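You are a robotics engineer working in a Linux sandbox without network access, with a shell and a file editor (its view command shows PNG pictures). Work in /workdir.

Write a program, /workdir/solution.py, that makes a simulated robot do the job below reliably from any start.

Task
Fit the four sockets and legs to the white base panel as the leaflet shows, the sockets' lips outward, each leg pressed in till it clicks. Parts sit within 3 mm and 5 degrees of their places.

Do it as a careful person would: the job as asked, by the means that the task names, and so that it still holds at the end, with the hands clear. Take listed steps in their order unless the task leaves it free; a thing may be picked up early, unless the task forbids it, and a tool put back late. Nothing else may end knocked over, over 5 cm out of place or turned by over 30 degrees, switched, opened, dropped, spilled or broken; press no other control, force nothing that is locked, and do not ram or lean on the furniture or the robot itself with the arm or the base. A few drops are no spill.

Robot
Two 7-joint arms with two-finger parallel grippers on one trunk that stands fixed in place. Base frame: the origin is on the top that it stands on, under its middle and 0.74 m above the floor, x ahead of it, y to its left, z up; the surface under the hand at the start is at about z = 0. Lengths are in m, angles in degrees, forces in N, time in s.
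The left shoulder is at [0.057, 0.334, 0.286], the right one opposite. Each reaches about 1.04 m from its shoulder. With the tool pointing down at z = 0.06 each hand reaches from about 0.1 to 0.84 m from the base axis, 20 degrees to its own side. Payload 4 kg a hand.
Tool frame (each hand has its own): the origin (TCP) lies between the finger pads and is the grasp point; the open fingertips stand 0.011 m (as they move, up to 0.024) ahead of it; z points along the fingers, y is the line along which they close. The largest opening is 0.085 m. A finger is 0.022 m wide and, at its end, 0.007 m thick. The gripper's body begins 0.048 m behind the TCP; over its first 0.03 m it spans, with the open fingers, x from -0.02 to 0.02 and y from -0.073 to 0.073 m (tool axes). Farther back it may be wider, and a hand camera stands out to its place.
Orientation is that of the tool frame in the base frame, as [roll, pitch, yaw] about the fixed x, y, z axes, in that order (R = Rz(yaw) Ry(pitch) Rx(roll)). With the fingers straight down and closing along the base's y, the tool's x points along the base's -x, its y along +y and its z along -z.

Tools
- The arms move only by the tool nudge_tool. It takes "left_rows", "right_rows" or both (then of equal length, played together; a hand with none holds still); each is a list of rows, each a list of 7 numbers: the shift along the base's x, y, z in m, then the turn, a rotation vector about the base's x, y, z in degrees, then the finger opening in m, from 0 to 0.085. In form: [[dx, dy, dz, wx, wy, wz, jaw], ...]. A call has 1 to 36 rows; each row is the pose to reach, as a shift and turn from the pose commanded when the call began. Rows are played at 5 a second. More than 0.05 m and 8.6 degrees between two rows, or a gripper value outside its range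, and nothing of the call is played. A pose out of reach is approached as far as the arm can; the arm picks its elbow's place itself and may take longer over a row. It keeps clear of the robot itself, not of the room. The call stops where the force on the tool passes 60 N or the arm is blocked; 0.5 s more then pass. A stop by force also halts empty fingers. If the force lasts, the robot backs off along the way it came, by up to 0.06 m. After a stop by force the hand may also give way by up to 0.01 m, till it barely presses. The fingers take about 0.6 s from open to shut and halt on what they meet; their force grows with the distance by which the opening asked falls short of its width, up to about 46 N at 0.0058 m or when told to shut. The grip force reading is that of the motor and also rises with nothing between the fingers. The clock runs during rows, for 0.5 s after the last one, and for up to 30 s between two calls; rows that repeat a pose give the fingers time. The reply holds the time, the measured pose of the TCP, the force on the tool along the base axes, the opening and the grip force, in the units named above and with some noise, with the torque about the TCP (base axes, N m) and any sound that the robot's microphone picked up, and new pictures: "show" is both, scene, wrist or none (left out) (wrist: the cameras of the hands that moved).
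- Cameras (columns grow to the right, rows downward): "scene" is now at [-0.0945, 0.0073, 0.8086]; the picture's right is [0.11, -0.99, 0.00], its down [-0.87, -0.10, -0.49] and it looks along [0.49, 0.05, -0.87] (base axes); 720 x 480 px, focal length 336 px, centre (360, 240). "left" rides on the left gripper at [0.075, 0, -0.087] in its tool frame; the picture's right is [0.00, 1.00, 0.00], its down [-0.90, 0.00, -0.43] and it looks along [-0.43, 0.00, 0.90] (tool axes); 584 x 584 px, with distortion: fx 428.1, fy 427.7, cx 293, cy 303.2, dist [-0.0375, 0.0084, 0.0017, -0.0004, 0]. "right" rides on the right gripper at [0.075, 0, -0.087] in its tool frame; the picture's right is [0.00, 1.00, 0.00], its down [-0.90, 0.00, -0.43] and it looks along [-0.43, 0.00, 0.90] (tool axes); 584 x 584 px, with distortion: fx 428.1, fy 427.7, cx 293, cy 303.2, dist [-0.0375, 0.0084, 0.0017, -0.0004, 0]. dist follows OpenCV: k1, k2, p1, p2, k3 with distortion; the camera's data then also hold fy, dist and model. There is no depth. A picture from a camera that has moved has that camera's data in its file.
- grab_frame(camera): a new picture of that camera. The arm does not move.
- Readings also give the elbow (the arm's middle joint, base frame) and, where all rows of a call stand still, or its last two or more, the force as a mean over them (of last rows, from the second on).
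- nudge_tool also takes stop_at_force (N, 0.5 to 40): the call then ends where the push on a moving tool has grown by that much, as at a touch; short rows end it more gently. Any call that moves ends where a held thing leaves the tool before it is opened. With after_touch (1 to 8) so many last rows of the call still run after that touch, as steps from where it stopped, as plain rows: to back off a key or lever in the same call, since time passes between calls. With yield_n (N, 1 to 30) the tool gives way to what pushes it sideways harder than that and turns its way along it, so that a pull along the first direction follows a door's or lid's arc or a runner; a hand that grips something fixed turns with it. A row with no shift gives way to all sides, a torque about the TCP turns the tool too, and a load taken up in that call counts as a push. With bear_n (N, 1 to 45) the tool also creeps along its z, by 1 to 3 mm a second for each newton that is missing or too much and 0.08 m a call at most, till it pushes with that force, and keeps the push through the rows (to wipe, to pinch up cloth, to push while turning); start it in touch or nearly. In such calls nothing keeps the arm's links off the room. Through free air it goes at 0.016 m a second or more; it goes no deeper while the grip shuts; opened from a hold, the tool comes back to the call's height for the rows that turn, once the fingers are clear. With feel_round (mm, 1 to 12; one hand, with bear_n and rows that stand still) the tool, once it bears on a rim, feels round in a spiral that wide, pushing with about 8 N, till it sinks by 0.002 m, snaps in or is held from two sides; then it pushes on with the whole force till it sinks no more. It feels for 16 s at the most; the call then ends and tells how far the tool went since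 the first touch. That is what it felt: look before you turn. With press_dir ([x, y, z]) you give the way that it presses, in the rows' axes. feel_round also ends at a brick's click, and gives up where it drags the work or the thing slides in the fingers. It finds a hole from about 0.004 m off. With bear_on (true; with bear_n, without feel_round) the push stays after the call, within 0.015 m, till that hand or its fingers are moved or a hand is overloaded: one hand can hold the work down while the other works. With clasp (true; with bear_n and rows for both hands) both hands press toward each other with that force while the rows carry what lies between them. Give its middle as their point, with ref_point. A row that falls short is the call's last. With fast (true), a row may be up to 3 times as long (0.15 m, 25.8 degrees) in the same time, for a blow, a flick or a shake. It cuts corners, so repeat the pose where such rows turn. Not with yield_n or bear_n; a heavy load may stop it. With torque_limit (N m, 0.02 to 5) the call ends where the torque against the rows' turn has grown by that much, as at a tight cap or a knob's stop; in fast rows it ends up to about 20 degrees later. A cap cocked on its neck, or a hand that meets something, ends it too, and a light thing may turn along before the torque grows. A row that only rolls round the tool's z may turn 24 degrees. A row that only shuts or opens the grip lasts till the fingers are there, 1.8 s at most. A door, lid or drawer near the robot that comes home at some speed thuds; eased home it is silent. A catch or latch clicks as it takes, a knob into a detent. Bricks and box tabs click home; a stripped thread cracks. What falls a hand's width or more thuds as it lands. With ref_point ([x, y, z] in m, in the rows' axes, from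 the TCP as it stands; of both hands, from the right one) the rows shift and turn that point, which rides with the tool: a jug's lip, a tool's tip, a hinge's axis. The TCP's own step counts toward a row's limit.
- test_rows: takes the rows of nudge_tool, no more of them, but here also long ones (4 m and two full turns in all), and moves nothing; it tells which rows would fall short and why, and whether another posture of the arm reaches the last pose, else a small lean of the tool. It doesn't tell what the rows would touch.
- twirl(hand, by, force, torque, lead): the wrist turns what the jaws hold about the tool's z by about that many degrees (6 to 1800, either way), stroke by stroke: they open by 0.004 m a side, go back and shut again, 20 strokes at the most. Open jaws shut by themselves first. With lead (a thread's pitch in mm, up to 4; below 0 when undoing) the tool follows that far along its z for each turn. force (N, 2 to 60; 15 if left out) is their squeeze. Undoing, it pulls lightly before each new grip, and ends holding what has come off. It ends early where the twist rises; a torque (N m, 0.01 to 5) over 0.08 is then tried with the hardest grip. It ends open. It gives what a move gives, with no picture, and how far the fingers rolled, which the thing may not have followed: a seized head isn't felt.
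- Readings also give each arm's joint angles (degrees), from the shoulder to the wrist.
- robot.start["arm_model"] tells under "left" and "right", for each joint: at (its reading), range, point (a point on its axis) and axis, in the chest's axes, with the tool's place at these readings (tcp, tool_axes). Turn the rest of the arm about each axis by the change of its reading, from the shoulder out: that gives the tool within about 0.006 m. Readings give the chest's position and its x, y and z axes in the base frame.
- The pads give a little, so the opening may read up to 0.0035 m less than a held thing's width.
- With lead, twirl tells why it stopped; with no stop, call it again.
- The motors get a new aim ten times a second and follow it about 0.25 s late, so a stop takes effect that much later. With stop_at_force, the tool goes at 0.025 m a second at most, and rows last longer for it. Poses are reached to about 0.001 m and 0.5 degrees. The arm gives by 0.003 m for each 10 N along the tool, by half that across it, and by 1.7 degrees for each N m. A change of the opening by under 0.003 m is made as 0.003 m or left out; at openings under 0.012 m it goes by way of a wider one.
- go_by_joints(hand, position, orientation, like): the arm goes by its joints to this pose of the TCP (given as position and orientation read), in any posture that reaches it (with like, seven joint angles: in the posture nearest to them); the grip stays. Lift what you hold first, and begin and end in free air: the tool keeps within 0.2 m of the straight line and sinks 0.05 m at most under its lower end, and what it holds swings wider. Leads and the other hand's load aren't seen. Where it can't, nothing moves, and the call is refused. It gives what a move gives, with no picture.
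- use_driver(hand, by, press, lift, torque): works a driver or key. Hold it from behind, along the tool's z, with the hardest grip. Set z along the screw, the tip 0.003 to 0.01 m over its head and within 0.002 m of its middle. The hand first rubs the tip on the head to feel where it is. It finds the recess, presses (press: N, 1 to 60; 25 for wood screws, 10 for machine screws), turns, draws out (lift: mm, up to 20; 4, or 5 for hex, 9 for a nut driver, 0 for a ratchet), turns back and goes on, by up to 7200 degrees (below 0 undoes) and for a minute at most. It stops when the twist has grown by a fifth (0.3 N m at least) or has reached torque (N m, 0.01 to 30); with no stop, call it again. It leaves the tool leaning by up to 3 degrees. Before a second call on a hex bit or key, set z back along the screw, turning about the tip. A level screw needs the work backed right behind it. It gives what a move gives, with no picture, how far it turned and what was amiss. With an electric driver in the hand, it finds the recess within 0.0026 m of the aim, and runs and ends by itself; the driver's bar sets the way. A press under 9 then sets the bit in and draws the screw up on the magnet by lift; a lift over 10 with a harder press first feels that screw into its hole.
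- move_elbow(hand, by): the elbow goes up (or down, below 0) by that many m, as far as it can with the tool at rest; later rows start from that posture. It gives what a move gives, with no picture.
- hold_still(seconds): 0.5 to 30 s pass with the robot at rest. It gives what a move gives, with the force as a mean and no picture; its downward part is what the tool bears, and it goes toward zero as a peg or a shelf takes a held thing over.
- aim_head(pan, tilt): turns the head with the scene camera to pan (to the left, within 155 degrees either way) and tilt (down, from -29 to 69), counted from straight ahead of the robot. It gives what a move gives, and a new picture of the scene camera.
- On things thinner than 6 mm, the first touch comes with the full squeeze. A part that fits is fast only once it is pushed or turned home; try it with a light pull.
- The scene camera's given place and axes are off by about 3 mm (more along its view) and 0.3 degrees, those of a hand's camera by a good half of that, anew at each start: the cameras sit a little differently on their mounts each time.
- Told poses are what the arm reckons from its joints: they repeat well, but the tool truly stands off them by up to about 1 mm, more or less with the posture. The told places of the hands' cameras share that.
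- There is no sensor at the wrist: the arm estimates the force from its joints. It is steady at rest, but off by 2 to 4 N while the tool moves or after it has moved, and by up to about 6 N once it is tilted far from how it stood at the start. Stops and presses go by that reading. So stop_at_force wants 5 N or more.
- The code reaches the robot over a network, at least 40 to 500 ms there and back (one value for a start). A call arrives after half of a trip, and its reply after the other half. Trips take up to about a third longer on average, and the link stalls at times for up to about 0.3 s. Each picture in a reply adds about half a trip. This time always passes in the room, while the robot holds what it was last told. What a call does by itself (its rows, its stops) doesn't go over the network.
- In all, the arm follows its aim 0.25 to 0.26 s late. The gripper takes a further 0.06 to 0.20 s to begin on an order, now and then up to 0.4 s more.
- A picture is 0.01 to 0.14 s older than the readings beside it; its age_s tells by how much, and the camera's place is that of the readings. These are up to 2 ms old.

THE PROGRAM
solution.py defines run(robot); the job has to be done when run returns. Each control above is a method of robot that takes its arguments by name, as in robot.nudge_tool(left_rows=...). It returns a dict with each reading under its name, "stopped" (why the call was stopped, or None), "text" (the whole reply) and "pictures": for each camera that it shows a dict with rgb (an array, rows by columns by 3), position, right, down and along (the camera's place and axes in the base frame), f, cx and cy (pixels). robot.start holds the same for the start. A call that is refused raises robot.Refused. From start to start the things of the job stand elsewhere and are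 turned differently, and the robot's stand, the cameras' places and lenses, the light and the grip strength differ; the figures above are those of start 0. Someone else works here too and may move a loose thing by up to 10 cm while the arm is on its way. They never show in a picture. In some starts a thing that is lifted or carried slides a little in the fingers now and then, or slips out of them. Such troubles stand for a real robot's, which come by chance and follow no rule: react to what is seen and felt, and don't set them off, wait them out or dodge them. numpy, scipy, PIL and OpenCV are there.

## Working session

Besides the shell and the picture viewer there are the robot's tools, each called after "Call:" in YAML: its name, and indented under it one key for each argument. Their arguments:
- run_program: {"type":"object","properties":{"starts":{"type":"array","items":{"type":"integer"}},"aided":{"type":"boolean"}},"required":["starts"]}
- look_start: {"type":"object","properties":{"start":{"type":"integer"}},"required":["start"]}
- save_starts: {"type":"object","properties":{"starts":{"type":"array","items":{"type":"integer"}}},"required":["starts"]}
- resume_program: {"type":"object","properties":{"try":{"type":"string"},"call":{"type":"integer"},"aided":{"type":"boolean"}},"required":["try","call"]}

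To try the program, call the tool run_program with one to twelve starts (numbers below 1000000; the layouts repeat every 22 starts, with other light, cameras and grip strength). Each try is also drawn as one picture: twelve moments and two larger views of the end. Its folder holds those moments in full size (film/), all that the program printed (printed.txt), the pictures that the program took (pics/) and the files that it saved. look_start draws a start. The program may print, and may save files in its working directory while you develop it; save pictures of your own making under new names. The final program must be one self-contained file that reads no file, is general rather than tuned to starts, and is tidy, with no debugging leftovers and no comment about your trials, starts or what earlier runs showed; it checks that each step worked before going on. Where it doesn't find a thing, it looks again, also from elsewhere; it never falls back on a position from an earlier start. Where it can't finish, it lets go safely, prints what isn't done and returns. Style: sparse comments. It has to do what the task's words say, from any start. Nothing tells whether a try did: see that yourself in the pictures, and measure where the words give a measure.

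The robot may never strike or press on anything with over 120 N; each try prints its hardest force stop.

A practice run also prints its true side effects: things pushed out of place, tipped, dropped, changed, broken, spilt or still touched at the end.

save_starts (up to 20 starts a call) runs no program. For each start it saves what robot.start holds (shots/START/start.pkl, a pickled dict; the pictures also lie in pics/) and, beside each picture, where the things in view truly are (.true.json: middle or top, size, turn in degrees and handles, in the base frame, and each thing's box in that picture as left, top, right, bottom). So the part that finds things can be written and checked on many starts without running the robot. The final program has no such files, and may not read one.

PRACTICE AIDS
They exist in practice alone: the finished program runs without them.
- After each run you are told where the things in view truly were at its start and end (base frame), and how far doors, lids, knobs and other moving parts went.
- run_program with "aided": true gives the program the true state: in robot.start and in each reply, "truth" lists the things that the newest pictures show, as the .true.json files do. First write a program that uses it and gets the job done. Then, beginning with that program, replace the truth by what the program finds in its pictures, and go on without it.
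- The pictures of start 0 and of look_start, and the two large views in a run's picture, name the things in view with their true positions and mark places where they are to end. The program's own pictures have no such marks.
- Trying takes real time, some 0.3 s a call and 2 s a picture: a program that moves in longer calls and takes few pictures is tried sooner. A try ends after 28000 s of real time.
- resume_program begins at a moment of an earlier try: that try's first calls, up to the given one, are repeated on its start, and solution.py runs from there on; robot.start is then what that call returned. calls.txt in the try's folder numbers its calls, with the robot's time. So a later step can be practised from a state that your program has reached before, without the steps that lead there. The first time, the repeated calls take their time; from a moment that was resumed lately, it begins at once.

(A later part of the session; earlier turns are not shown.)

```bash
cd /workdir && cat src/a_geom.py src/a_zdebug.py src/b_parts.py
```

```text
"""Fit four sockets and four legs to a cabinet base panel."""
import copy
import functools
import re

import cv2
import numpy as np
from scipy import sparse
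from scipy.spatial.transform import Rotation

MM = 0.001
X, Y, Z = np.eye(3)


# ---------------------------------------------------------------- poses

def unit(v):
    v = np.asarray(v, float)
    return v / np.maximum(np.linalg.norm(v, axis=-1, keepdims=True), 1e-12)


def from_rotvec(w):
    return cv2.Rodrigues(np.array(w, float))[0]


def rotvec(R):
    return Rotation.from_matrix(R).as_rotvec()


def turn(axis, degrees):
    return from_rotvec(unit(axis) * np.radians(degrees))


def swing(a, b):
    """The smallest rotation that takes direction a to direction b."""
    w = np.cross(a, b)
    if np.linalg.norm(w) < 1e-9:
        return np.eye(3) if a @ b > 0 else turn(np.cross(a, [0.6, 0.8, 0.01]), 180)
    return from_rotvec(unit(w) * np.arctan2(np.linalg.norm(w), a @ b))


def angle(a, b):
    return np.degrees(np.arccos(np.clip(unit(a) @ unit(b), -1, 1)))


def pose(R=np.eye(3), p=(0, 0, 0)):
    T = np.eye(4)
    T[:3, :3], T[:3, 3] = R, p
    return T


def inverse(T):
    return pose(T[:3, :3].T, -T[:3, :3].T @ T[:3, 3])


def apply(T, points):
    return np.asarray(points, float) @ T[:3, :3].T + T[:3, 3]


def shifted(T, d):
    return pose(T[:3, :3], T[:3, 3] + d)


def nudged(T, step):
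    """T shifted by step[:3] and turned about its origin by step[3:]."""
    return pose(from_rotvec(step[3:]) @ T[:3, :3], T[:3, 3] + step[:3])


def difference(A, B):
    return np.r_[A[:3, 3] - B[:3, 3], rotvec(A[:3, :3] @ B[:3, :3].T)]


def apart(A, B):
    d = difference(A, B)
    return np.linalg.norm(d[:3]), np.degrees(np.linalg.norm(d[3:]))


def heading(v):
    return np.degrees(np.arctan2(v[1], v[0]))


# ---------------------------------------------------------------- shapes of the parts

def circle(r, x=0.0, y=0.0, n=40):
    a = np.arange(n) * 2 * np.pi / n
    return np.c_[x + r * np.cos(a), y + r * np.sin(a)]


def rectangle(x0, x1, y0, y1):
    return np.array([(x0, y0), (x1, y0), (x1, y1), (x0, y1)], float)


def rounded(corners, r):
    points = []
    for a, b, c in zip(np.roll(corners, 1, 0), corners, np.roll(corners, -1, 0)):
        u, v = unit(b - a), unit(c - b)
        bend = np.arccos(u @ v)
        centre = b - u * r * np.tan(bend / 2) + r * np.array([-u[1], u[0]])
        t = np.arctan2(-u[0], u[1]) + np.linspace(0, bend, 2 + int(bend * 1.5))
        points += list(centre + r * np.c_[np.cos(t), np.sin(t)])
    return np.array(points)


class Prism:
    """A convex outline, counter-clockwise, raised from z0 to z1. Given in mm."""

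    def __init__(self, outline, z0, z1, rims=(True, True), spacing=3.0):
        self.outline, self.z, self.rims = outline * MM, np.array([z0, z1]) * MM, rims
        side = np.roll(self.outline, -1, 0) - self.outline
        self.normals = unit(np.c_[side[:, 1], -side[:, 0], np.zeros(len(side))])
        offsets = (self.normals[:, :2] * self.outline).sum(1)
        self.planes = np.r_[self.normals, [-Z, Z]], np.r_[offsets, -self.z[0], self.z[1]]
        counts = np.maximum(np.round(np.linalg.norm(side, axis=1) / (spacing * MM)), 1).astype(int)
        self.side_of = np.repeat(np.arange(len(side)), counts)
        along = np.concatenate([(np.arange(n) + 0.5) / n for n in counts])
        self.rim = self.outline[self.side_of] + side[self.side_of] * along[:, None]
        self.levels = np.linspace(*self.z, int((z1 - z0) / spacing) + 3)[1:-1]
        self.corners = np.vstack([np.c_[self.outline, np.full(len(side), z)] for z in self.z])

    def edges(self, eye):
        """Points, tangents and outward directions of the edges that face the eye."""
        facing = self.normals @ eye > self.planes[1][:-2]
        found = []
        for z, up, wanted in zip(self.z, (-1, 1), self.rims):
            keep = (facing[self.side_of] | ((eye[2] - z) * up > 0)) & wanted
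            normals = self.normals[self.side_of[keep]]
            found.append((np.c_[self.rim[keep], np.full(keep.sum(), z)],
                          normals[:, [1, 0, 2]] * [-1, 1, 0], normals + up * Z))
        n = len(self.levels)
        for i in np.flatnonzero(facing != np.roll(facing, 1)):
            found.append((np.c_[np.tile(self.outline[i], (n, 1)), self.levels], np.tile(Z, (n, 1)),
                          np.tile(self.normals[i] + self.normals[i - 1], (n, 1))))
        return [np.vstack(column) for column in zip(*found)]

    def span(self, eye, points):
        """Where the rays from the eye through the points enter and leave; a point lies at 1."""
        normals, offsets = self.planes
        rate = (points - eye) @ normals.T
        t = (offsets - 0.15 * MM - normals @ eye) / np.where(np.abs(rate) < 1e-12, 1e-12, rate)
        return np.where(rate < 0, t, 0).max(1), np.where(rate >= 0, t, np.inf).min(1)

    def depth(self, points):
        """How far the points lie inside."""
        return (self.planes[1] - points @ self.planes[0].T).min(1)


class Shape:
    """Prisms, and mouths: chamfered holes (x, y, z, outer radius, inner radius, chamfer depth)."""

    def __init__(self, prisms, mouths=(), middle=(0, 0, 0)):
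        self.prisms, self.mouths, self.middle = prisms, np.array(mouths, float) * MM, np.array(middle) * MM
        self.corners = np.vstack([p.corners for p in prisms])

    def edges(self, eye):
        """Visible edge points, their directions across the line of sight, and which are outline."""
        found = [p.edges(eye) for p in self.prisms]
        ring = np.c_[circle(1), np.zeros(40)]
        for x, y, z, outer, inner, depth in self.mouths:
            if eye[2] > z:
                found.append((ring * outer + [x, y, z], np.cross(Z, ring), ring))
        points, tangents, outward = (np.vstack(column) for column in zip(*found))
        across = unit(np.cross(tangents, points - eye))
        across *= np.sign((across * outward).sum(1))[:, None]
        seen, outline = np.ones(len(points), bool), np.ones(len(points), bool)
        for p in self.prisms:
            near, far = p.span(eye, np.r_[points, points + across * 0.8 * MM])
            hit = (near < far).reshape(2, -1)
            seen &= ~(hit[0] & (near[:len(points)] < 1))
            outline &= ~hit[1]
        points, across, outline = points[seen], across[seen], outline[seen]
        for x, y, z, outer, inner, depth in self.mouths:
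            if eye[2] > z and depth:
                low = ring * inner + [x, y, z - depth]
                at_top = low + (eye - low) * depth / (eye[2] - z + depth)
                keep = np.hypot(at_top[:, 0] - x, at_top[:, 1] - y) < outer - 0.4 * MM
                points = np.r_[points, low[keep]]
                across = np.r_[across, unit(np.cross(np.cross(Z, ring), low - eye))[keep]]
                outline = np.r_[outline, np.zeros(keep.sum(), bool)]
        return points, across, outline


def hulls(shape, T):
    return [apply(T, p.corners) for p in shape.prisms]


import os, pickle, time  #DBG
LOG, KEEP = [], []  #DBG
np.set_printoptions(precision=3, suppress=True, linewidth=200)  #DBG
def dbg(*a, quiet=True):  #DBG
    line = ' '.join(str(x) for x in a)  #DBG
    LOG.append(line)  #DBG
    if not quiet: print(line)  #DBG
def dump():  #DBG
    open('dbg.txt', 'w').write('\n'.join(LOG) + '\n')  #DBG
    pickle.dump(KEEP, open('keep.pkl', 'wb'))  #DBG
def mm(T): return '%s mm %s deg' % (np.round(T[:3, 3] * 1000, 1), np.round(np.degrees(rotvec(T[:3, :3])), 1))  #DBG
def keep(arm, panel):  #DBG
    r = {k: v for k, v in arm.reply.items() if k != 'truth'}  #DBG
    r['pictures'] = {arm.name: dict(r['pictures'][arm.name])}  #DBG
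    r['pictures'][arm.name]['rgb'] = cv2.imencode('.png', r['pictures'][arm.name]['rgb'])[1]  #DBG
    KEEP.append((arm.name, len(LOG), r, arm.mount, arm.brown, panel, arm.held and (NAMES[arm.held.shape], arm.held.grip)))  #DBG
    dbg('  view #%d' % (len(KEEP) - 1))  #DBG
# Socket frame: origin under the plate on the tube's axis, x toward the lip, z up the tube.
TUBE_TOP, PLATE_TOP, PEG_LENGTH = 31 * MM, 5 * MM, 11 * MM
SOCKET = Shape([Prism(rounded(np.array([(-28.9, -28.9), (30, -28.9), (61.9, -17.9), (61.9, 17.9),
                                        (30, 28.9), (-28.9, 28.9)]), 5), 0.3, 4.7),
                Prism(circle(21), 4.7, 30.9, (False, True)),
                Prism(circle(7.2, -16, n=16), -10.6, 0.3, (True, False)),
                Prism(circle(4.8, 26, n=12), -10.6, 0.3, (True, False))],
               [(0, 0, 30.9, 16.6, 14.75, 2.1)], (12, 0, 9))

# Leg frame: origin in the middle of the foot's sole, z toward the spigot.
LEG_LENGTH, COLLAR_END = 105 * MM, 82 * MM
LEG = Shape([Prism(circle(26.1), 0, 1, (True, False)),
             Prism(circle(27.05), 1, 8.1),
             Prism(circle(11.5, n=24), 11.5, 29.9, (False, False)),
             Prism(circle(17.05, n=32), 29.9, 78, (True, False)),
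             Prism(circle(18, n=32), 78, 81.7),
             Prism(circle(14.5, n=32), 81.7, 103, (False, True))], middle=(0, 0, 48))

# Panel frame: origin in the middle of the top face, y along the long side.
PANEL_TOP = 18 * MM
CORNERS = [(sx, sy) for sy in (1, -1) for sx in (-1, 1)]
HOLES = [(85 * sx, y * sy, 0, r, 0, 0) for sx, sy in CORNERS for y, r in ((134, 8.2), (176, 5.7))]
PANEL = Shape([Prism(rectangle(-130, 130, -200, 200), -0.4, 0, (False, True), 5)], HOLES)
SEATS = [pose(turn(Z, 90 * sy), (0.085 * sx, 0.15 * sy, 0)) for sx, sy in CORNERS]

# Board frame: origin on the table under its middle, x toward the feet of its two legs.
BOARD = Shape([Prism(rectangle(-140, 140, -90, 90), 0, 12)]
              + [Prism(rectangle(-125, -35, y - 4, y + 4), 0, 26) for y in (-61, -29, 29, 61)]
              + [Prism(rectangle(x - 4, x + 4, y - 24, y + 24), 0, 40) for x in (54, 86) for y in (-45, 45)])

# The leaflet's stand is a wedge; its outline stands upright once it is turned by UPRIGHT.
LEAFLET = Shape([Prism(np.array([(-97.0, 0), (97, 0), (-53, 267), (-62, 267)]), -210, 210)])
UPRIGHT = turn(X, 90)
NAMES = {SOCKET: "socket", LEG: "leg"}
```

```bash
cd /workdir && cat src/g_plan.py src/h_job.py
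```

```text
# ---------------------------------------------------------------- planning

DEPTH = {SOCKET: PEG_LENGTH, LEG: LEG_LENGTH - COLLAR_END}
HOME = {SOCKET: np.eye(4), LEG: pose(FLIP, Z * (TUBE_TOP + COLLAR_END))}
TUBE, PLATE, FOOT, SHAFT = 0.041, 0.057, 0.0528, 0.033
HOVER = 0.08
PITCHES = np.arange(-68, 43, 2)


class Part:
    """A socket or a leg: where it lies, and its pose in the tool and the fingers' gap once it is taken."""

    def __init__(self, shape, T, seat=None):
        self.shape, self.name, self.T, self.seat = shape, NAMES[shape], T, seat
        self.grip, self.width, self.misses = None, None, 0

    def middle(self):
        return apply(self.T, self.shape.middle)


def pitched(twist, pitch):
    """Fingers down and then pitched; above 0 the camera's side goes down."""
    return turn(Z, twist) @ turn(Y, pitch) @ FLIP


def grasp(spin, lean, point, depth, width):
    """The tool pose, in an upright part's frame, whose fingertips reach past the point by the depth."""
    R = pitched(spin, lean)
    return pose(R, point + R @ Z * (depth - tip(width)))


def socket_grasps():
    for lean in range(-90, 91, 15):
        height = 0.012 + 0.01 * np.cos(np.radians(lean)) + 0.011 * abs(np.sin(np.radians(lean)))
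        for spin in range(-180, 180, 15):
            yield abs(spin) / 240 + abs(lean) / 20, -45 <= lean <= 30, grasp(spin, lean, height * Z, 0.01, TUBE), TUBE
    for lean in range(-180, 180, 10):
        for spin in (0, 180):
            yield 2, False, grasp(spin, lean, [0.003, 0, 0.0025], 0.012, PLATE), PLATE


def leg_grasps():
    holds = [(0.4, 0.005, 0.02, FOOT), (1, 0.005, 0.012, FOOT)] + [(0, z, 0.011, SHAFT) for z in (0.043, 0.053, 0.063)]
    for cost, z, depth, width in holds:
        for slant in (45, 60, 68, 76, 83, 90, 105, 120, 135, -45, -68, -90, -112, -135):
            for spin in range(0, 360, 15):
                G = pose(FLIP) @ grasp(spin, -slant, -z * Z, depth, width)
                yield cost + min(abs(slant - 68) / 12, 2.5), 60 <= slant <= 90, G, width


def lie(shape, R):
    """A cost for letting go of a part turned so: a socket should be upright and a leg level."""
    if shape is LEG:
        return abs(90 - angle(R[:, 2], Z)) / 20
    return angle(R[:, 2], Z) / 20 + 0.5 * R[2, 0]


@functools.lru_cache(None)
def grasps_of(shape):
    """Those grasps in which only the pads meet the part: (cost, whether fit for seating, tool pose, gap)."""
    def free(G, width):
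        points = np.vstack([hand_points(width + 0.004), hand_points(width + 0.022) - 0.02 * Z])
        points = apply(G, points[points[:, 2] > -0.13])
        points = points[np.linalg.norm(points - shape.middle, axis=1) < 0.06]
        return all(prism.depth(points).max() < -0.0005 for prism in shape.prisms)

    return [g for g in (socket_grasps if shape is SOCKET else leg_grasps)() if free(*g[2:])]


def best_pitch(shape, grip):
    return min((lie(shape, pitched(0, pitch) @ grip[:3, :3]) + abs(pitch) / 200, pitch) for pitch in PITCHES)


def same_spin(T, like):
    """A leg's pose T, spun about its own axis to be as near to the pose like as it can."""
    return pose(swing(like[:3, 2], T[:3, 2]) @ like[:3, :3], T[:3, 3])


def backed(T, distance):
    return shifted(T, -distance * T[:3, 2])


def crowding(clearance, wanted):
    return max(1 - clearance / wanted, 0) * 3


def cheapest(options, count):
    return sorted(options, key=lambda option: option[0])[:count]


class Table:
    """What is known to be on the table, and plans to handle it."""

    def __init__(self):
        self.panel, self.leaflet, self.boards, self.parts = None, None, [], []
        self.mishaps = []

    def things(self, without=None):
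        return [(p.shape, p.T) for p in self.parts if p is not without]

    def terrain(self, without=None):
        return Terrain([(PANEL, self.panel), (LEAFLET, self.leaflet)] + [(BOARD, T) for T in self.boards]
                       + self.things(without))

    def home(self, shape, seat):
        return self.panel @ SEATS[seat] @ HOME[shape]

    def seated(self, shape, seat):
        return next((p for p in self.parts if p.shape is shape and p.seat == seat), None)

    def move_panel(self, T):
        self.panel = pose(turn(Z, heading(T[:3, 0])), [*T[:2, 3], PANEL_TOP])
        for part in self.parts:
            if part.seat is not None:
                part.T = self.home(part.shape, part.seat)

    def in_the_way(self, seat, but=None):
        """The loose parts that lie where this seat's socket or leg is to go."""
        room = apply(self.home(SOCKET, seat), SOCKET_POINTS * [1, 1, 0])
        return [p for p in self.parts if p.seat is None and p is not but
                and Terrain([(p.shape, p.T)]).clearance(room) < 0.006]

    def open_seats(self, part):
        """The seats that can take the part now, the nearest first."""
        seats = [i for i in range(4) if not self.seated(part.shape, i) and not self.in_the_way(i, part)
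                 and (part.shape is SOCKET or self.seated(SOCKET, i))]
        return sorted(seats, key=lambda i: np.linalg.norm(self.home(SOCKET, i)[:3, 3] - part.middle()))

    def bad_luck(self, T):
        """A cost for tool poses like those that have failed."""
        return sum(distance < 0.03 and turned < 25 for distance, turned in (apart(T, U) for U in self.mishaps))

    def places(self, arm, part, seat):
        """Tool poses that put the part in its place, each with a cost."""
        home = self.home(part.shape, seat)
        if part.shape is SOCKET:
            return [(0, home @ inverse(part.grip))]
        tools = [home @ pose(turn(Z, a)) @ inverse(part.grip) for a in range(0, 360, 12)]
        return cheapest(((angle(T[:3, 2] * [1, 1, 0], [0.4, -arm.side, 0]) / 60, T) for T in tools), 16)

    def spots(self, part):
        """Tool poses that lay the part down in the middle of the panel, each with a cost."""
        pitch = best_pitch(part.shape, part.grip)[1]
        loose = Terrain(self.things(part))
        for x, y in [(x, y) for x in (0, -0.05, 0.05) for y in (0, -0.06, 0.06)]:
            spot = apply(self.panel, (x, y, 0))
            room = loose.clearance(spot + np.c_[np.r_[circle(0.05), circle(0.025)], np.zeros(80)])
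            for twist in range(-180, 180, 30):
                T = pose(pitched(twist, pitch))
                points, hand = apply(T @ part.grip, part.shape.corners), apply(T, hand_points(part.width + 0.02))
                height = -min(points[:, 2].min(), hand[:, 2].min() - 0.006)
                T = shifted(T, spot + Z * height - apply(T @ part.grip, part.shape.middle) * [1, 1, 0])
                turned = angle((T @ part.grip)[:3, 2], -X) / 90 if part.shape is LEG else 0
                if room > 0:
                    yield turned + crowding(room, 0.02) + np.hypot(x, y) * 5, T

    def plan_delivery(self, arm, joints, start, part, tools, terrain):
        """The best of the tool poses to which the held part can be brought from the start: (cost, pose)."""
        empty, body = hand_points(part.width + 0.02), hand_points(part.width, part)
        options, best = [], (np.inf, None)
        for cost, T in tools:
            clearance = terrain.clearance(apply(T, empty))
            if clearance > 0.003:
                options.append((cost + crowding(clearance, 0.012) + self.bad_luck(T) + arm.chain.awkward(T), T))
        for cost, T in cheapest(options, 10):
            if cost >= best[0] - 0.3:
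                break
            above = shifted(T, Z * 0.06)
            _, there = arm.route(joints, start, above, terrain, body)
            down = there and arm.chain.follow(there[-1], stretch(above, shifted(T, -Z * 0.01)))
            if down and arm.has_room(down[-1], terrain):
                cost += arm.chain.strain(there[-1:] + down)
                if cost < best[0]:
                    best = cost, T
                    self.note = np.degrees(down[-1]).round(), round(heading(T[:3, 2]))  #DBG
        return best

    def plan_grasp(self, arm, part, seat):
        """The best way to take the part to the seat or, with none, to lay it down better: (cost, grip, gap)."""
        if part.shape is LEG:
            part.T = part.T @ pose(turn(Z, heading(Z @ part.T[:3, :3])))
        everything, others = self.terrain(), self.terrain(part)
        options, best = [], (np.inf, None, None)
        for cost, seats, tool, width in grasps_of(part.shape):
            G = part.T @ tool
            tilt = angle(G[:3, 2], -Z)
            if tilt < 80 and (seats or seat is None):
                cost = cost if seat is not None else cost / 5 + best_pitch(part.shape, inverse(tool))[0]
                cost += max(tilt - 25, 0) / 30 + abs(G[2, 1]) * (4 if part.shape is LEG else 1) + self.bad_luck(G)
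                cost += max(arm.chain.awkward(G), arm.chain.awkward(backed(G, HOVER)))
                clearance = min(others.clearance(apply(backed(G, d), hand_points(width + 0.022))) for d in (0, 0.015, 0.04))
                if clearance > -0.002:
                    options.append((cost + crowding(clearance, 0.008), G, width))
        for cost, G, width in cheapest(options, 40):
            if cost >= best[0] - 0.5:
                break
            hover, lifted = backed(G, HOVER), shifted(G, Z * 0.06)
            _, there = arm.route(arm.joints, arm.aim, hover, everything, hand_points(OPEN))
            postures = there and arm.chain.follow(there[-1], stretch(hover, G) + stretch(G, lifted))
            if postures and arm.has_room(postures[len(postures) // 2], everything):
                part.grip, part.width = inverse(G) @ part.T, width
                tools = self.spots(part) if seat is None else self.places(arm, part, seat)
                cost += arm.chain.strain(there[-1:] + postures)
                cost += self.plan_delivery(arm, postures[-1], lifted, part, tools, others)[0]
                if cost < best[0]:
                    best = cost, part.grip, width
                    self.notes = 'tilt %.0f' % angle(G[:3, 2], -Z), width, np.degrees(there[-1]).round(), self.note  #DBG
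        return best


# ---------------------------------------------------------------- the job

SEAT_NAMES = ("near left", "far left", "near right", "far right")
HOLE_AREA = box(-0.03, 0.04, 0.014, 0, 0.001)


class Job(Table):
    def __init__(self, robot):
        super().__init__()
        self.robot, self.patterns = robot, all_patterns()
        self.arms = [Arm(robot, "left", 1), Arm(robot, "right", -1)]
        self.clicked, self.pressed = set(), [0] * 4
        self.surveys, self.searches, self.thorough = 0, 0, False
        self.read_scene(robot.start)
        self.centre = self.panel[0, 3]
        self.unseen = self.arms[::-1]

    # ------------------------------------------------------------ moving

    def go(self, arm, goal, **options):
        poses, _ = arm.route(arm.joints, arm.aim, goal, self.terrain(), hand_points(arm.gap, arm.held))
        if poses is None:
            raise Trouble("the %s arm has no way there" % arm.name)
        arm.play(poses + [goal], **options)

    def park(self, arm):
        """Takes the arm to its side of the table, in the posture that it had there at first."""
        spot = pose(downward(0), (self.centre - 0.04, 0.47 * arm.side, 0.32))
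        try:
            if apart(arm.aim, spot)[0] > 0.01:
                self.go(arm, spot)
        except Trouble:
            if arm.rest is None:
                raise
            lowest = apply(arm.aim, hand_points(arm.gap, arm.held))[:, 2].min()
            arm.move(shifted(arm.aim, Z * max(0.2 - lowest, 0.01)))
        if arm.rest is None:
            arm.rest = arm.joints
        elif np.degrees(np.abs(arm.joints - arm.rest).max()) > 10:
            arm.take_posture(arm.rest, spot)

    # ------------------------------------------------------------ looking

    def read_scene(self, reply):
        scene = View(reply["pictures"]["scene"])
        scene.sort_colours(np.mean([table_blueness([scene], side) for side in (1, -1)]))
        self.move_panel(find_panel([scene]))
        self.leaflet = find_leaflet(scene, self.panel)

    def look(self, arm, sights):
        """Views from those of the sights, each (target, twist, slant, distance), that the arm can reach."""
        views = []
        for target, twist, slant, distance in sights:
            goal = viewpoint(np.array(target), twist * arm.side, slant, distance)
            poses, _ = arm.route(arm.joints, arm.aim, goal, self.terrain(), hand_points(arm.gap, arm.held))
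            if poses:
                arm.play(poses + [goal], look=True)
                views.append(arm.view().behind([(LEAFLET, self.leaflet)] + arm.load()))
        if not views:
            raise Trouble("the %s arm can't get a view" % arm.name)
        return views

    def overview(self, arm):
        """Sights of the arm's side; they differ a little from one survey to the next."""
        sights = [(0.01, 0.2, -90, 15, 0.5), (0.01, 0.3, 0, 0, 0.5), (0.01, 0.38, 90, 15, 0.5)]
        if self.thorough:
            sights += [(0.12, 0.45, 60, -10, 0.42), (-0.2, 0.42, 20, 25, 0.45), (-0.15, 0.15, -30, 20, 0.4), (0.1, 0.08, -70, 0, 0.4)]
        change = (0, 0, 15, -15, 8, -8)[self.surveys % 6]
        return [((self.centre + x, y * arm.side, 0), twist + change, slant, distance) for x, y, twist, slant, distance in sights]

    def set_up(self, arm):
        """Surveys the arm's side and learns how its camera sits and how it renders the table."""
        end = apply(self.panel, (0, 0.15 * arm.side, 0))
        views = self.look(arm, [(end, -90, 15, 0.27)] + self.overview(arm) + [(end, 90, 15, 0.27)])
        brown = table_blueness(views, arm.side)
        for view in views:
            view.sort_colours(brown)
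        mount, panel = calibrate(views, fit(PANEL, self.panel, views, (15, 10, 6, 4), LYING))
        dbg('mount', mm(mount), 'panel', mm(panel), 'support', np.array([support(PANEL, panel, [v]) for v in views]))  #DBG
        if min(support(PANEL, panel, [view]) for view in views) < CONVINCING[PANEL]:
            raise Trouble("the views of the panel don't agree")
        arm.mount, arm.brown = mount, brown
        self.move_panel(panel)
        return views[1:-1] or views

    def survey(self, arm):
        """Finds the panel and the parts on the arm's side anew."""
        last = self.panel
        self.read_scene(self.robot.grab_frame(camera="scene"))
        if arm.brown is None:
            views = self.set_up(arm)
        else:
            views = self.look(arm, self.overview(arm))
            fits = [fit(PANEL, T, views, (15, 10, 6, 4, 2, 1.5), LYING) for T in (last, self.panel)]
            self.move_panel(max(fits, key=lambda T: support(PANEL, T, views)))
            dbg('panel', mm(self.panel), 'support %.2f' % support(PANEL, self.panel, views))  #DBG
        for view in views:
            view.sort_colours(arm.brown, self.panel)
        self.parts = [p for p in self.parts if p.seat is not None or p.middle()[1] * arm.side < 0]
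        for seat in range(4):
< truncated lines 313-328 >
...= unlike(shape, T, home)
            rating = support(shape, T, free)
            dbg('seat', seat, NAMES[shape], 'known' if known else '', 'off %.1f mm %.1f deg rating %.2f' % (distance * 1000, turned, rating))  #DBG
            if rating > CONVINCING[shape] * (0.6 if known else 1) and distance < 0.004 and turned < 5:
                self.parts.append(Part(shape, home, seat))
            elif shape is LEG:
                self.clicked.discard(seat)
                self.pressed[seat] = 0

    def take_stock(self, views, bounds):
        for shape, T in find_parts(self.patterns, views, bounds, self.things()):
            self.parts.append(Part(shape, T))
            dbg('found', NAMES[shape], mm(T))  #DBG
        legs = [p.T for p in self.parts if p.shape is LEG and p.seat is None]
        found = boards_under(legs)
        self.boards = found + [T for T in self.boards if all(T[1, 3] * U[1, 3] < 0 for U in found)]

    def track_panel(self, arm, view, seat):
        """Fits the panel with its sockets to the view and checks the seat. Returns the panel's pose as seen."""
        view, bodies = view.behind([(LEAFLET, self.leaflet)] + arm.load()), []
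        for i in range(4):
            if self.seated(SOCKET, i):
                bodies.append((SOCKET, SEATS[i], view.behind([t for t in self.things() if t[0] is LEG])))
        bare = view.behind(self.things())
        T = fit_together(bodies + [(PANEL, np.eye(4), bare)], self.panel, (6, 4, 2.5, 1.5, 1, 0.7),
                         (0.02, 0.02, 0.0007, 0.002, 0.002, 0.2))
        if self.seated(SOCKET, seat):
            rating = support(SOCKET, T @ SEATS[seat], [bodies[0][2]])
        else:
            rating = support(PANEL, T, [bare.masked(bare.cover([apply(T @ SEATS[seat], HOLE_AREA)]))])
        dbg('panel moved', mm(inverse(self.panel) @ T), 'support %.2f seat %.2f' % (support(PANEL, T, [bare]), rating))  #DBG
        if rating < 0.15:
            raise Trouble("the %s seat isn't as expected" % SEAT_NAMES[seat])
        self.move_panel(T)
        return T

    def check_lying(self, arm, part):
        """The part's pose in the picture at hand."""
        view = arm.view(self.panel)
        T = fit(part.shape, part.T, [view], (5, 3, 2, 1.5, 1), (0.003,) * 3 + (0.05,) * 3)
        rating = support(part.shape, T, [view])
        dbg('lying', part.name, 'moved', (difference(T, part.T) * np.r_[[1e3] * 3, [57.3] * 3]).round(1), 'rating %.2f' % rating)  #DBG
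        if rating < 0.6 * CONVINCING[part.shape]:
            raise Trouble("the %s isn't where it was" % part.name)
        return T

    def check_held(self, arm):
        """Finds how the part sits in the fingers now; it may have slid or swung."""
        part, view = arm.held, arm.view(self.panel)
        plain = copy.copy(view)
        plain.grey = np.maximum(view.grey, 0.4)

        def tried(starts, reaches):
            fits = [fit(part.shape, T, [plain], reaches) for T in starts]
            between = [T for T in fits if abs((inverse(arm.pose) @ T)[1, 3] - part.grip[1, 3]) < 0.004]
            return sorted(((support(part.shape, T, [plain]), T) for T in between), key=lambda t: -t[0])

        def moved(x, z, pivot):
            return arm.pose @ pose(turn(Y, pivot), (x * MM, 0, z * MM)) @ part.grip

        fine = (3, 2, 1.2, 0.8, 0.6, 0.5)
        fits = tried([shifted(moved(0, 0, pivot), -Z * slide) for pivot in (0, -6, 6) for slide in (0, 0.004)], fine)
        if not fits or fits[0][0] < 0.3:
            starts = [moved(x, z, pivot) for x in range(-18, 7, 6) for z in range(-3, 22, 6) for pivot in range(-60, 61, 12)]
            fits = tried([T for _, T in fits[:1] + tried(starts, (4, 3, 1.5))[:10]], fine)
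            dbg('wide search')  #DBG
        if not fits or fits[0][0] < 0.2:
            part.misses += 1
            raise Trouble("can't make out the %s in the fingers" % part.name)
        T = fits[0][1]
        grip = same_spin(inverse(arm.pose) @ T, part.grip) if part.shape is LEG else inverse(arm.pose) @ T
        dbg('held', part.name, 'slid', ((grip - part.grip)[:3, 3] * 1e3).round(1), 'turned %.1f' % unlike(part.shape, grip, part.grip)[1], 'ratings', np.array([t[0] for t in fits[:6]]).round(2))  #DBG
        part.grip = grip
        if part.shape is LEG and angle(T[:3, 2], T[:3, 3] - view.T[:3, 3]) < 14:
            part.misses += 2
        return view

    # ------------------------------------------------------------ handling

    def pick(self, arm, part, grip, width):
        self.mishaps.append(part.T @ inverse(grip))
        for distance, jaw in ((HOVER, OPEN), (0.04, width + 0.022)):
            self.go(arm, backed(part.T @ inverse(grip), distance), jaw=jaw, look=True)
            T = self.check_lying(arm, part)
            part.T = same_spin(T, part.T) if part.shape is LEG else T
        if arm.creep(part.T @ inverse(grip), 0.005, 10):
            raise Trouble("the fingers met something on their way to the %s" % part.name)
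        arm.grip(width - 0.009)
        if abs(arm.gap - width) > 0.0025:
            raise Trouble("the fingers didn't get the %s" % part.name)
        self.mishaps.pop()
        self.parts.remove(part)
        arm.held, part.grip, part.width = part, grip, width
        arm.move(shifted(arm.aim, Z * 0.06), look=True)
        self.check_held(arm)

    def let_go(self, arm, **options):
        width, arm.held = arm.held.width, None
        arm.grip(width + 0.02)
        arm.move(backed(arm.aim, 0.07), jaw=OPEN, **options)

    def lay_down(self, arm):
        """Lays the held part on the panel, to be taken up anew."""
        part = arm.held
        _, tool = self.plan_delivery(arm, arm.joints, arm.aim, part, self.spots(part), self.terrain())
        if tool is None:
            raise Trouble("no room to lay the %s down" % part.name)
        dbg('== lay down', part.name, mm(tool @ part.grip))  #DBG
        self.go(arm, shifted(tool, Z * 0.06))
        arm.creep(tool, 0.003, 8)
        self.let_go(arm)
        self.unseen = [arm] + [other for other in self.arms if other is not arm]

    def deliver(self, arm):
        """Puts the held part into a seat or, where it is held too badly for that, lays it down."""
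        part = arm.held
        for seat in self.open_seats(part) if part.misses < 2 and part.width != PLATE else ():
            _, tool = self.plan_delivery(arm, arm.joints, arm.aim, part, self.places(arm, part, seat), self.terrain())
            if tool is not None:
                return self.insert(arm, seat, tool)
        self.lay_down(arm)

    def insert(self, arm, seat, tool):
        """Puts the held part into the seat, by about this tool pose, and lets go."""
        part, depth = arm.held, DEPTH[arm.held.shape]
        place = inverse(self.panel) @ tool @ part.grip
        if part.shape is SOCKET:
            sight = shifted(tool, unit(tool[:3, 0] * [1, 1, 0]) * -0.06 + Z * 0.05)
        else:
            sight = viewpoint(apply(self.home(SOCKET, seat), 0.02 * Z), heading(tool[:3, 2]), -38, 0.3)
        part.misses += 1
        self.go(arm, sight, look=True)
        place = self.track_panel(arm, self.check_held(arm), seat) @ place

        def above(height):
            if part.misses > 2:
                raise Trouble("the %s has swung round in the fingers" % part.name)
            return shifted(place, Z * height) @ inverse(part.grip)

        self.go(arm, above(depth + 0.012), look=True)
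        self.check_held(arm)
        arm.move(above(depth + 0.005))
        clicks = arm.clicks
        arm.creep(above(-0.004), 0.0015, 10, look=True)
        self.check_held(arm)
        height = (arm.pose @ part.grip)[2, 3] - place[2, 3]
        dbg('%s %d height %.1f' % (part.name, seat, height * 1000))  #DBG
        if height > depth / 3:
            raise Trouble("the %s didn't go in" % part.name)
        part.T, part.seat = self.home(part.shape, seat), seat
        self.parts.append(part)
        if arm.clicks > clicks and part.shape is LEG:
            self.clicked.add(seat)
        self.let_go(arm, look=True)
        distance, turned = unlike(part.shape, self.check_lying(arm, part), part.T)
        if distance > 0.005 or turned > 5:
            raise Trouble("the %s doesn't sit right" % part.name)
        if part.shape is LEG and seat not in self.clicked:
            self.press(arm, seat)

    def press(self, arm, seat):
        """Presses a leg home with shut fingers, harder and harder till it clicks."""
        sole, terrain, body, options = self.home(LEG, seat)[:3, 3], self.terrain(), hand_points(OPEN), []
        for twist in range(0, 360, 30):
            T = pose(downward(twist), sole + Z * (tip(0) + 0.025))
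            poses, postures = arm.route(arm.joints, arm.aim, T, terrain, body)
            if poses and terrain.clearance(apply(shifted(T, -Z * 0.025), HAND)) > 0.01:
                options.append((arm.chain.strain(postures[-1:]) + len(poses) / 30, T))
        if not options:
            raise Trouble("can't get above the %s leg" % SEAT_NAMES[seat])
        self.go(arm, cheapest(options, 1)[0][1], jaw=0)
        arm.play([arm.aim] * 2)
        idle, clicks = arm.force[2], arm.clicks
        touched = arm.creep(shifted(arm.aim, -Z * 0.033), 0.002, 8)
        dbg('touch at %.1f' % ((arm.pose[2, 3] - tip(0) - sole[2]) * 1000))  #DBG
        if not touched or abs(arm.pose[2, 3] - tip(0) - sole[2]) > 0.008:
            raise Trouble("the %s leg isn't as expected" % SEAT_NAMES[seat])
        self.pressed[seat] += 1
        for _ in range(10):
            missing = 52 - max(arm.force[2] - idle, arm.force[2])
            if arm.clicks > clicks or missing < 2:
                break
            step = -Z * min(missing, 12) * 0.28 * MM
            arm.play([shifted(arm.aim, step * k) for k in (0.5, 1, 1)], pressing=True)
        dbg('press %d' % seat, 'force %.0f' % (arm.force[2] - idle), 'click' if arm.clicks > clicks else 'NO CLICK', 'at %.1f' % ((arm.pose[2, 3] - tip(0) - sole[2]) * 1000), quiet=False)  #DBG
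        if arm.clicks > clicks:
            self.clicked.add(seat)
        arm.move(shifted(arm.pose, Z * 0.04))
        arm.play([arm.aim], OPEN)

    def withdraw(self, arm):
        """Gets the hand out of whatever it was doing."""
        if arm.held is None and arm.aim[2, 3] < 0.2:
            arm.grip(max(arm.jaw, arm.gap + 0.012))
            arm.move(backed(arm.aim, 0.05))
        arm.move(shifted(arm.aim, Z * (0.04 if arm.aim[2, 3] < 0.25 else 0)), jaw=None if arm.held else OPEN)

    # ------------------------------------------------------------ the order of work

    def arms_for(self, point):
        return sorted(self.arms, key=lambda arm: -arm.side * point[1])

    def loose(self, shape):
        return [p for p in self.parts if p.shape is shape and p.seat is None]

    def best_of(self, choices):
        """Of the choices, each (cost, arm, part, seat), the best that can be done: (arm, part, seat, grip, gap)."""
        best = np.inf, None
        for cost, arm, part, seat in cheapest(choices, 16):
            if cost + 2 > best[0]:
                break
            effort, grip, width = self.plan_grasp(arm, part, seat)
            dbg('plan', arm.name, part.name, part.middle(), seat, 'cost %.2f + %.2f' % (cost, effort), self.notes if grip is not None else '')  #DBG
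            if cost + effort < best[0]:
                best = cost + effort, (arm, part, seat, grip, width)
        return best[1]

    def choose(self, shape):
        """A part to seat or, failing that, one to lay down better or out of the way."""
        choices, hindrances = [], self.loose(shape)
        for seat in range(4):
            target = self.home(shape, seat)[:3, 3]
            if not self.seated(shape, seat):
                hindrances += self.in_the_way(seat)
            for part in self.loose(shape):
                if seat in self.open_seats(part):
                    for rank, arm in enumerate(self.arms_for(part.middle() + 0.5 * target)):
                        choices.append((np.linalg.norm(target - part.middle()) * 5 + 2 * rank, arm, part, seat))
        return self.best_of(choices) or self.best_of([(2 * rank, arm, part, None) for part in dict.fromkeys(hindrances)
                                                      for rank, arm in enumerate(self.arms_for(part.middle()))])

    def advance(self):
        """Does the next step. Tells whether there was one."""
        for self.busy in self.arms:
            self.park(self.busy)
        while self.unseen:
            self.busy = self.unseen[0]
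            self.survey(self.busy)
            self.unseen.pop(0)
        self.thorough = False
        for self.busy in self.arms:
            if self.busy.held:
                self.deliver(self.busy)
                return True
        for seat in range(4):
            if self.seated(LEG, seat) and seat not in self.clicked and self.pressed[seat] < 2:
                self.busy = self.arms_for(self.home(LEG, seat)[:3, 3])[0]
                self.press(self.busy, seat)
                return True
        for shape in (SOCKET, LEG):
            if all(self.seated(shape, seat) for seat in range(4)):
                continue
            choice = self.choose(shape)
            if choice:
                self.busy, part, seat, grip, width = choice
                dbg('== step', self.busy.name, part.name, part.middle(), seat, mm(grip), width)  #DBG
                self.pick(self.busy, part, grip, width)
                (self.lay_down if seat is None else self.deliver)(self.busy)
                return True
            if self.searches < 3:
                self.searches, self.thorough, self.unseen = self.searches + 1, True, list(self.arms)
                return True
        return False

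    def missing(self):
        return (["the %s %s" % (SEAT_NAMES[i], NAMES[shape]) for shape in (SOCKET, LEG) for i in range(4) if not self.seated(shape, i)]
                + ["the click of the %s leg" % SEAT_NAMES[i] for i in range(4) if self.seated(LEG, i) and i not in self.clicked])

    def work(self):
        inspected = False
        for _ in range(40):
            try:
                if self.advance():
                    inspected = False
                elif inspected:
                    break
                else:
                    inspected, self.unseen = True, list(self.arms)
            except (Trouble, self.robot.Refused) as trouble:
                print("%s; looking again" % trouble)
                dbg('!! t%.0f' % self.busy.reply['clock'], trouble)  #DBG
                self.unseen = [self.busy] + [arm for arm in self.unseen if arm is not self.busy]
                try:
                    self.withdraw(self.busy)
                except (Trouble, self.robot.Refused) as trouble:
                    print(trouble)
        print("Not done: " + ", ".join(self.missing()) if self.missing() else "Done: four sockets and four legs are in.")


def run(robot):
    try:  #DBG
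        Job(robot).work()
    finally:  #DBG
        dump()  #DBG
```

```bash
cd /workdir && sed -n 96,125p src/h_job.py; cat src/f_hand.py src/e_arm.py
```

```text
            fits = [fit(PANEL, T, views, (15, 10, 6, 4, 2, 1.5), LYING) for T in (last, self.panel)]
            self.move_panel(max(fits, key=lambda T: support(PANEL, T, views)))
            dbg('panel', mm(self.panel), 'support %.2f' % support(PANEL, self.panel, views))  #DBG
        for view in views:
            view.sort_colours(arm.brown, self.panel)
        self.parts = [p for p in self.parts if p.seat is not None or p.middle()[1] * arm.side < 0]
        for seat in range(4):
            if SEATS[seat][1, 3] * arm.side > 0:
                self.inspect_seat(seat, views)
        nearest = 0.08 if self.thorough else self.centre - 0.24
        self.take_stock(views, (nearest, self.centre + 0.24, *sorted((-0.02 * arm.side, 0.6 * arm.side))))
        self.surveys += 1
        self.park(arm)

    def inspect_seat(self, seat, views):
        """Sees whether the seat has its socket and its leg."""
        for shape in (LEG, SOCKET):
            known, home = self.seated(shape, seat), self.home(shape, seat)
            if known:
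                self.parts.remove(known)
            free = [view.behind([(p.shape, p.T) for p in self.parts if p.shape is LEG and p.seat is not None]) for view in views]
            T = fit(shape, home, free, (3, 2, 1.5, 1), (0.003,) * 3 + (0.05,) * 3)
            distance, turned = unlike(shape, T, home)
            rating = support(shape, T, free)
            dbg('seat', seat, NAMES[shape], 'known' if known else '', 'off %.1f mm %.1f deg rating %.2f' % (distance * 1000, turned, rating))  #DBG
            if rating > CONVINCING[shape] * (0.6 if known else 1) and distance < 0.004 and turned < 5:
                self.parts.append(Part(shape, home, seat))
            elif shape is LEG:
                self.clicked.discard(seat)
                self.pressed[seat] = 0


def cloud(bodies, spacing=0.008):
    """Points on the edges and faces of convex bodies."""
    k = np.linspace(0, 1, 13)[:, None, None, None]
    points = np.vstack([(b[:, None] * k + b * (1 - k)).reshape(-1, 3) for b in bodies])
    return np.vstack(list(bodies) + [points[np.unique(np.round(points / spacing), axis=0, return_index=True)[1]]])


def box(x0, x1, half_width, z0, z1):
    return np.array([(x, y, z) for x in (x0, x1) for y in (-half_width, half_width) for z in (z0, z1)])


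# The gripper's body, the two camera housings and the wrist, in the tool frame.
HAND = np.vstack([cloud([box(-0.02, 0.02, 0.073, -0.078, -0.048), box(0.03, 0.102, 0.018, -0.12, -0.076),
                         box(-0.062, -0.03, 0.025, -0.112, -0.073), box(0, 0.087, 0.048, -0.178, -0.133)], 0.014)]
                 + [np.c_[circle(0.047, n=16), np.full(16, z)] for z in np.arange(-0.36, -0.06, 0.02)])
SOCKET_POINTS = cloud([p.corners for p in SOCKET.prisms])


@functools.lru_cache(None)
def empty_hand(gap):
    return np.vstack([HAND, cloud(fingers(gap), 0.005)])


def hand_points(gap, held=None):
    """Points on the hand and what it holds, in the tool frame."""
    return np.vstack([empty_hand(round(gap, 3))] + ([apply(held.grip, held.shape.corners)] if held else []))


class Terrain:
    """The height of what stands on the table."""
    CELL, REACHES = 3 * MM, (0, 1, 2, 4, 6, 9)

    def __init__(self, things):
        grid = level_grid(0, 0.96, -0.75, 0.75, 0, self.CELL)
        height = np.zeros(grid.shape[:2], np.float32)
        for shape, T in things:
            for prism in shape.prisms:
                corners = apply(T, prism.corners)
                (i0, i1), (j0, j1) = self.cells(np.array([corners.min(0), corners.max(0)]))
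                patch = np.s_[i0:i1 + 1, j0:j1 + 1]
                near, far = prism.span(apply(inverse(T), corners.mean(0) * [1, 1, 0] + 20 * Z),
                                       apply(inverse(T), grid[patch].reshape(-1, 3)))
                top = np.where(near < far, 20 * (1 - near), 0).reshape(height[patch].shape)
                height[patch] = np.maximum(height[patch], top)
        self.heights = [cv2.dilate(height, cv2.getStructuringElement(cv2.MORPH_ELLIPSE, (2 * r + 1,) * 2))
                        for r in self.REACHES]

    def cells(self, points):
        return np.clip(np.round((points[:, :2] + [0, 0.75]) / self.CELL).astype(int), 0, (319, 499)).T

    def clearance(self, points):
        """About how near the points come to anything; below 0 they are inside it."""
        points = points[points[:, 2] < 0.31]
        if len(points) == 0:
            return 0.03
        i, j = self.cells(points)
        return min(max((points[:, 2] - height[i, j]).min(), r * self.CELL if r else -1)
                   for r, height in zip(self.REACHES, self.heights))


class Trouble(Exception):
    """A step didn't work."""


class Arm:
    def __init__(self, robot, name, side):
        self.robot, self.name, self.side = robot, name, side
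        self.chain = Chain(robot.start, name)
        self.mount, self.brown, self.held, self.rest = np.eye(4), None, None, None
        self.jaw, self.offsets, self.clicks = OPEN, [], 0
        self.read(robot.start)
        self.aim, self.strained = self.pose, False

    def read(self, reply):
        """Takes in a reply. Poses are reckoned as the camera's place is."""
        self.reply = reply
        R = Rotation.from_euler("xyz", reply[self.name + "_orientation"], degrees=True).as_matrix()
        position = np.array(reply[self.name + "_position"])
        picture = reply.get("pictures", {}).get(self.name)
        if picture is not None:
            self.offsets.append(picture["position"] - R @ CAMERA_AT - position)
        self.pose = pose(R, position + (np.mean(self.offsets, 0) if picture is None else self.offsets[-1]))
        self.joints = np.radians(reply[self.name + "_joint angles"])
        self.gap = reply[self.name + "_finger_gap"]
        self.force = np.array(reply[self.name + "_ft_force"])
        self.clicks += bool(re.search("heard:.*(snap|click)", reply.get("text", "")))

    def check_grip(self):
        if self.held and self.gap < self.held.width - 0.005:
            name, self.held = NAMES[self.held.shape], None
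            raise Trouble("the %s left the fingers" % name)

    def play(self, poses, jaw=None, look=False, pressing=False, **options):
        """Plays the poses as rows. Tells whether a touch that was asked for ended them."""
        self.jaw = self.jaw if jaw is None else float(np.clip(jaw, 0, OPEN))
        poses = list(poses)
        while poses:
            steps = [difference(T, self.aim) for T in poses[:36]]
            n = next((i for i, d in enumerate(steps) if np.linalg.norm(d[3:]) > 2.4), len(steps))
            rows = [[*d[:3].tolist(), *np.degrees(d[3:]).tolist(), self.jaw] for d in steps[:n]]
            show = {"show": "wrist"} if look and n == len(poses) else {}
            self.read(self.robot.nudge_tool(**{self.name + "_rows": rows}, **show, **options))
            self.aim, poses = poses[n - 1], poses[n:]
            stopped, (shift, tilt) = self.reply["stopped"], apart(self.pose, self.aim)
            dbg('  %s t%.1f n%d' % (self.name[0], self.reply['clock'], n), self.pose[:3, 3], 'off', (difference(self.pose, self.aim) * np.r_[[1e3] * 3, [57.3] * 3]).round(1), 'F', self.force, 'gap', self.gap, options or '', (stopped or '')[:90], [l for l in self.reply['text'].splitlines() if not l.startswith(('left_', 'right_', 'clock', 'chest', 'head', 'left joints', 'right joints', 'stopped'))] or '', 'q', np.degrees(self.joints).round().astype(int).tolist())  #DBG
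            if stopped or not pressing:
                loose = stopped or self.strained or shift > 2 * MM or tilt > 1
                self.aim = nudged(self.aim, difference(self.pose, self.aim) * (1 if loose else 0.3))
            fell_short = not (options or pressing or self.strained) and (shift > 0.015 or tilt > 6)
            self.strained = bool(options or stopped or pressing)
            self.check_grip()
            if stopped and options:
                return True
            if stopped or fell_short:
                raise Trouble("the %s arm stopped: %s" % (self.name, stopped or "out of reach"))
        return False

    def take_posture(self, joints, T):
        self.read(self.robot.go_by_joints(
            hand=self.name, position=(T[:3, 3] - np.mean(self.offsets, 0)).tolist(), like=np.degrees(joints).tolist(),
            orientation=Rotation.from_matrix(T[:3, :3]).as_euler("xyz", degrees=True).tolist()))
        dbg('  %s t%.1f joints' % (self.name[0], self.reply['clock']), self.pose[:3, 3], self.reply['stopped'], 'q', np.degrees(self.joints).round(), 'wanted', np.degrees(joints).round())  #DBG
        self.aim = self.pose
        self.check_grip()

    def move(self, goal, **options):
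        return self.play(stretch(self.aim, goal) + [goal], **options)

    def grip(self, jaw):
        self.play([self.aim] * 4, jaw)

    def creep(self, goal, step, force, **options):
        """Goes straight to the goal in short steps, till a touch."""
        path = difference(goal, self.aim)
        n = int(np.linalg.norm(path[:3]) / step) + 1
        return self.play([nudged(self.aim, path * (i + 1) / n) for i in range(n)], stop_at_force=force, **options)

    def view(self, panel=None):
        if self.name not in self.reply.get("pictures", {}):
            self.play([self.aim], look=True)
        view = View(self.reply["pictures"][self.name], [apply(self.pose, b) for b in fingers(self.gap)])
        view.T = view.told @ self.mount
        if self.brown is not None:
            view.sort_colours(self.brown, panel)
        keep(self, panel)  #DBG
        return view

    def load(self):
        return [(self.held.shape, self.pose @ self.held.grip)] if self.held else []

    def has_room(self, joints, terrain):
        """Whether the forearm is clear of the table, and well away from where the other arm parks."""
        points = self.chain.forearm(joints)
        return terrain.clearance(points) > 0.01 and (points[:, 1] * self.side).min() > -0.3

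    def route(self, joints, A, B, terrain, body):
        """Poses from A to B that the joints allow and that keep the body clear, and the postures along them."""
        if B[1, 3] * self.side < -0.25:
            return None, None
        need = min(0.017, *(terrain.clearance(apply(T, body)) - 0.002 for T in (A, B)))
        lowest = [apply(T, body)[:, 2].min() for T in (A, B)]
        floors = (0.085, 0.12, 0.16, 0.22, 0.3) if apart(A, B)[0] > 0.15 else (0, 0.085, 0.12, 0.16, 0.22)
        found = []
        for long_way in (False, True):
            for floor in floors:
                stops = [A] + [shifted(T, Z * max(floor - low, 0)) for T, low in zip((A, B), lowest)] + [B]
                poses = sum((stretch(stops[i], stops[i + 1], long_way and i == 1) for i in range(3)
                             if i == 1 or apart(stops[i], stops[i + 1])[0] > 0.002), [])[:-1] + [B]
                if all(terrain.clearance(apply(T, body)) >= need for T in poses):
                    postures = self.chain.follow(joints, poses)
                    if postures and all(self.has_room(q, terrain) for q in postures[::-3]):
                        found.append((poses, postures))
                    break
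            if found and self.chain.strain(found[0][1]) < 0.3:
                break
        return min(found, key=lambda f: self.chain.strain(f[1]) + len(f[0]) / 100, default=(None, None))
# ---------------------------------------------------------------- arms

OPEN = 0.085
FLIP = np.diag([1.0, -1.0, -1.0])
CAMERA_AT = np.array([0.075, 0, -0.087])


def tip(gap):
    """How far the fingertips stand ahead of the TCP."""
    return np.sqrt(0.05715 ** 2 - (gap / 2 - 0.005) ** 2) - 0.0327


def fingers(gap):
    """Boxes around the pads and the links behind them, in the tool frame."""
    half, end = gap / 2, tip(gap)
    return [np.array([(x, side * y, z) for x in (-wide, wide) for y, z in section])
            for side in (-1, 1)
            for wide, section in ((0.011, [(half, end), (half + 0.007, end), (half, end - 0.038),
                                           (half + 0.017, end - 0.034)]),
                                  (0.019, [(half + 0.004, end - 0.036), (half + 0.029, end - 0.044),
                                           (0.012, -0.07), (max(half + 0.03, 0.055), -0.07)]))]


def downward(twist):
    """Fingers straight down, with the camera's side toward the heading twist."""
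    return turn(Z, twist) @ FLIP


def viewpoint(target, twist, slant, distance):
    """Tool pose whose camera sees the target, clear of the fingers, from slant degrees off vertical."""
    R = turn(Z, twist) @ turn(Y, slant - 15) @ FLIP
    return pose(R, target - R @ (CAMERA_AT + distance * (turn(Y, -15) @ Z)))


def stretch(A, B, long_way=False):
    """Poses from A to B, one for each row, that lean and twist evenly and start and stop gently."""
    leans = [swing(-Z, T[:3, 2]) for T in (A, B)]
    t0, t1 = (heading(S.T @ T[:3, 0]) for S, T in zip(leans, (A, B)))
    twist = (t1 - t0 + 180) % 360 - 180
    if long_way:
        twist -= 360 * np.sign(twist)
    s0, s1 = (rotvec(S) for S in leans)
    shift = B[:3, 3] - A[:3, 3]
    size = max(np.linalg.norm(shift) / 0.04, (abs(twist) + np.degrees(np.linalg.norm(s1 - s0))) / 8)
    n = int(np.ceil(size + 1.3))
    speed = np.minimum(np.minimum(np.arange(n), np.arange(n)[::-1]) + 0.35, 1)
    return [pose(from_rotvec(s0 + (s1 - s0) * k) @ downward(t0 + twist * k), A[:3, 3] + shift * k)
            for k in np.cumsum(speed) / speed.sum()]


class Chain:
    """An arm's kinematics; it predicts the postures that nudge_tool takes."""

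    def __init__(self, start, name):
        model, axes = start["arm_model"][name], np.array(start["chest axes"], float)
        self.zero = np.radians(model["at"])
        self.low, self.high = np.radians(model["range"]).T
        self.points = np.array(model["point"]) @ axes + start["chest position"]
        self.axes = unit(np.array(model["axis"]) @ axes)
        self.tool = pose(Rotation.from_matrix((np.array(model["tool_axes"]) @ axes).T).as_matrix(),
                         model["tcp"] @ axes + start["chest position"])
        self.cross = np.array([np.cross(np.eye(3), a) for a in self.axes])

    def forward(self, q):
        d = (q - self.zero)[:, None, None]
        turns = np.eye(3) + np.sin(d) * self.cross + (1 - np.cos(d)) * (self.cross @ self.cross)
        R, t, points, axes = np.eye(3), np.zeros(3), np.empty((7, 3)), np.empty((7, 3))
        for i in range(7):
            points[i], axes[i] = R @ self.points[i] + t, R @ self.axes[i]
            R = R @ turns[i]
            t = points[i] - R @ self.points[i]
        return pose(R, t) @ self.tool, points, axes

    def forearm(self, q):
        """Points under the forearm, from the elbow to the wrist."""
        points = self.forward(q)[1]
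        line = np.linspace(points[3], points[5], 8)
        return (line[:, None] + np.r_[np.c_[circle(0.05, n=6), np.full(6, -0.03)], [-0.055 * Z]]).reshape(-1, 3)

    def slack(self, q):
        return np.degrees(np.minimum(q - self.low, self.high - q).min())

    def strain(self, postures):
        """A cost that grows as the joints near their limits toward the end of a path."""
        return max(1 - min(self.slack(q) for q in postures[len(postures) // 2:]) / 20, 0) * 3

    def awkward(self, T):
        """A cost for tool poses that put the wrist very near the shoulder or very far from it."""
        wrist = T[:3, 3] - T[:3, 2] * np.linalg.norm(self.tool[:3, 3] - self.points[5])
        distance = np.linalg.norm(wrist - self.points[1])
        return max(0.3 - distance, distance - 0.7, 0) * 50 if 0.26 < distance < 0.733 else np.inf

    def follow(self, q, poses):
        """The joint angles along the poses, or None where a joint runs out of travel."""
        postures, least = [], min(4.0, self.slack(q) - 2)
        for goal in poses:
            for _ in range(8):
                T, points, axes = self.forward(q)
                error = np.r_[goal[:3, 3] - T[:3, 3], cv2.Rodrigues(goal[:3, :3] @ T[:3, :3].T)[0][:, 0]]
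                J = np.r_[np.cross(axes, T[:3, 3] - points).T, axes.T]
                step = J.T @ np.linalg.solve(J @ J.T + 1e-4 * np.eye(6), error)
                q = q + step * min(1, 0.3 / max(np.abs(step).max(), 1e-9))
                if np.abs(error).max() < 0.004:
                    break
            else:
                return None
            if self.slack(q) < least:
                return None
            postures.append(q)
        return postures
```

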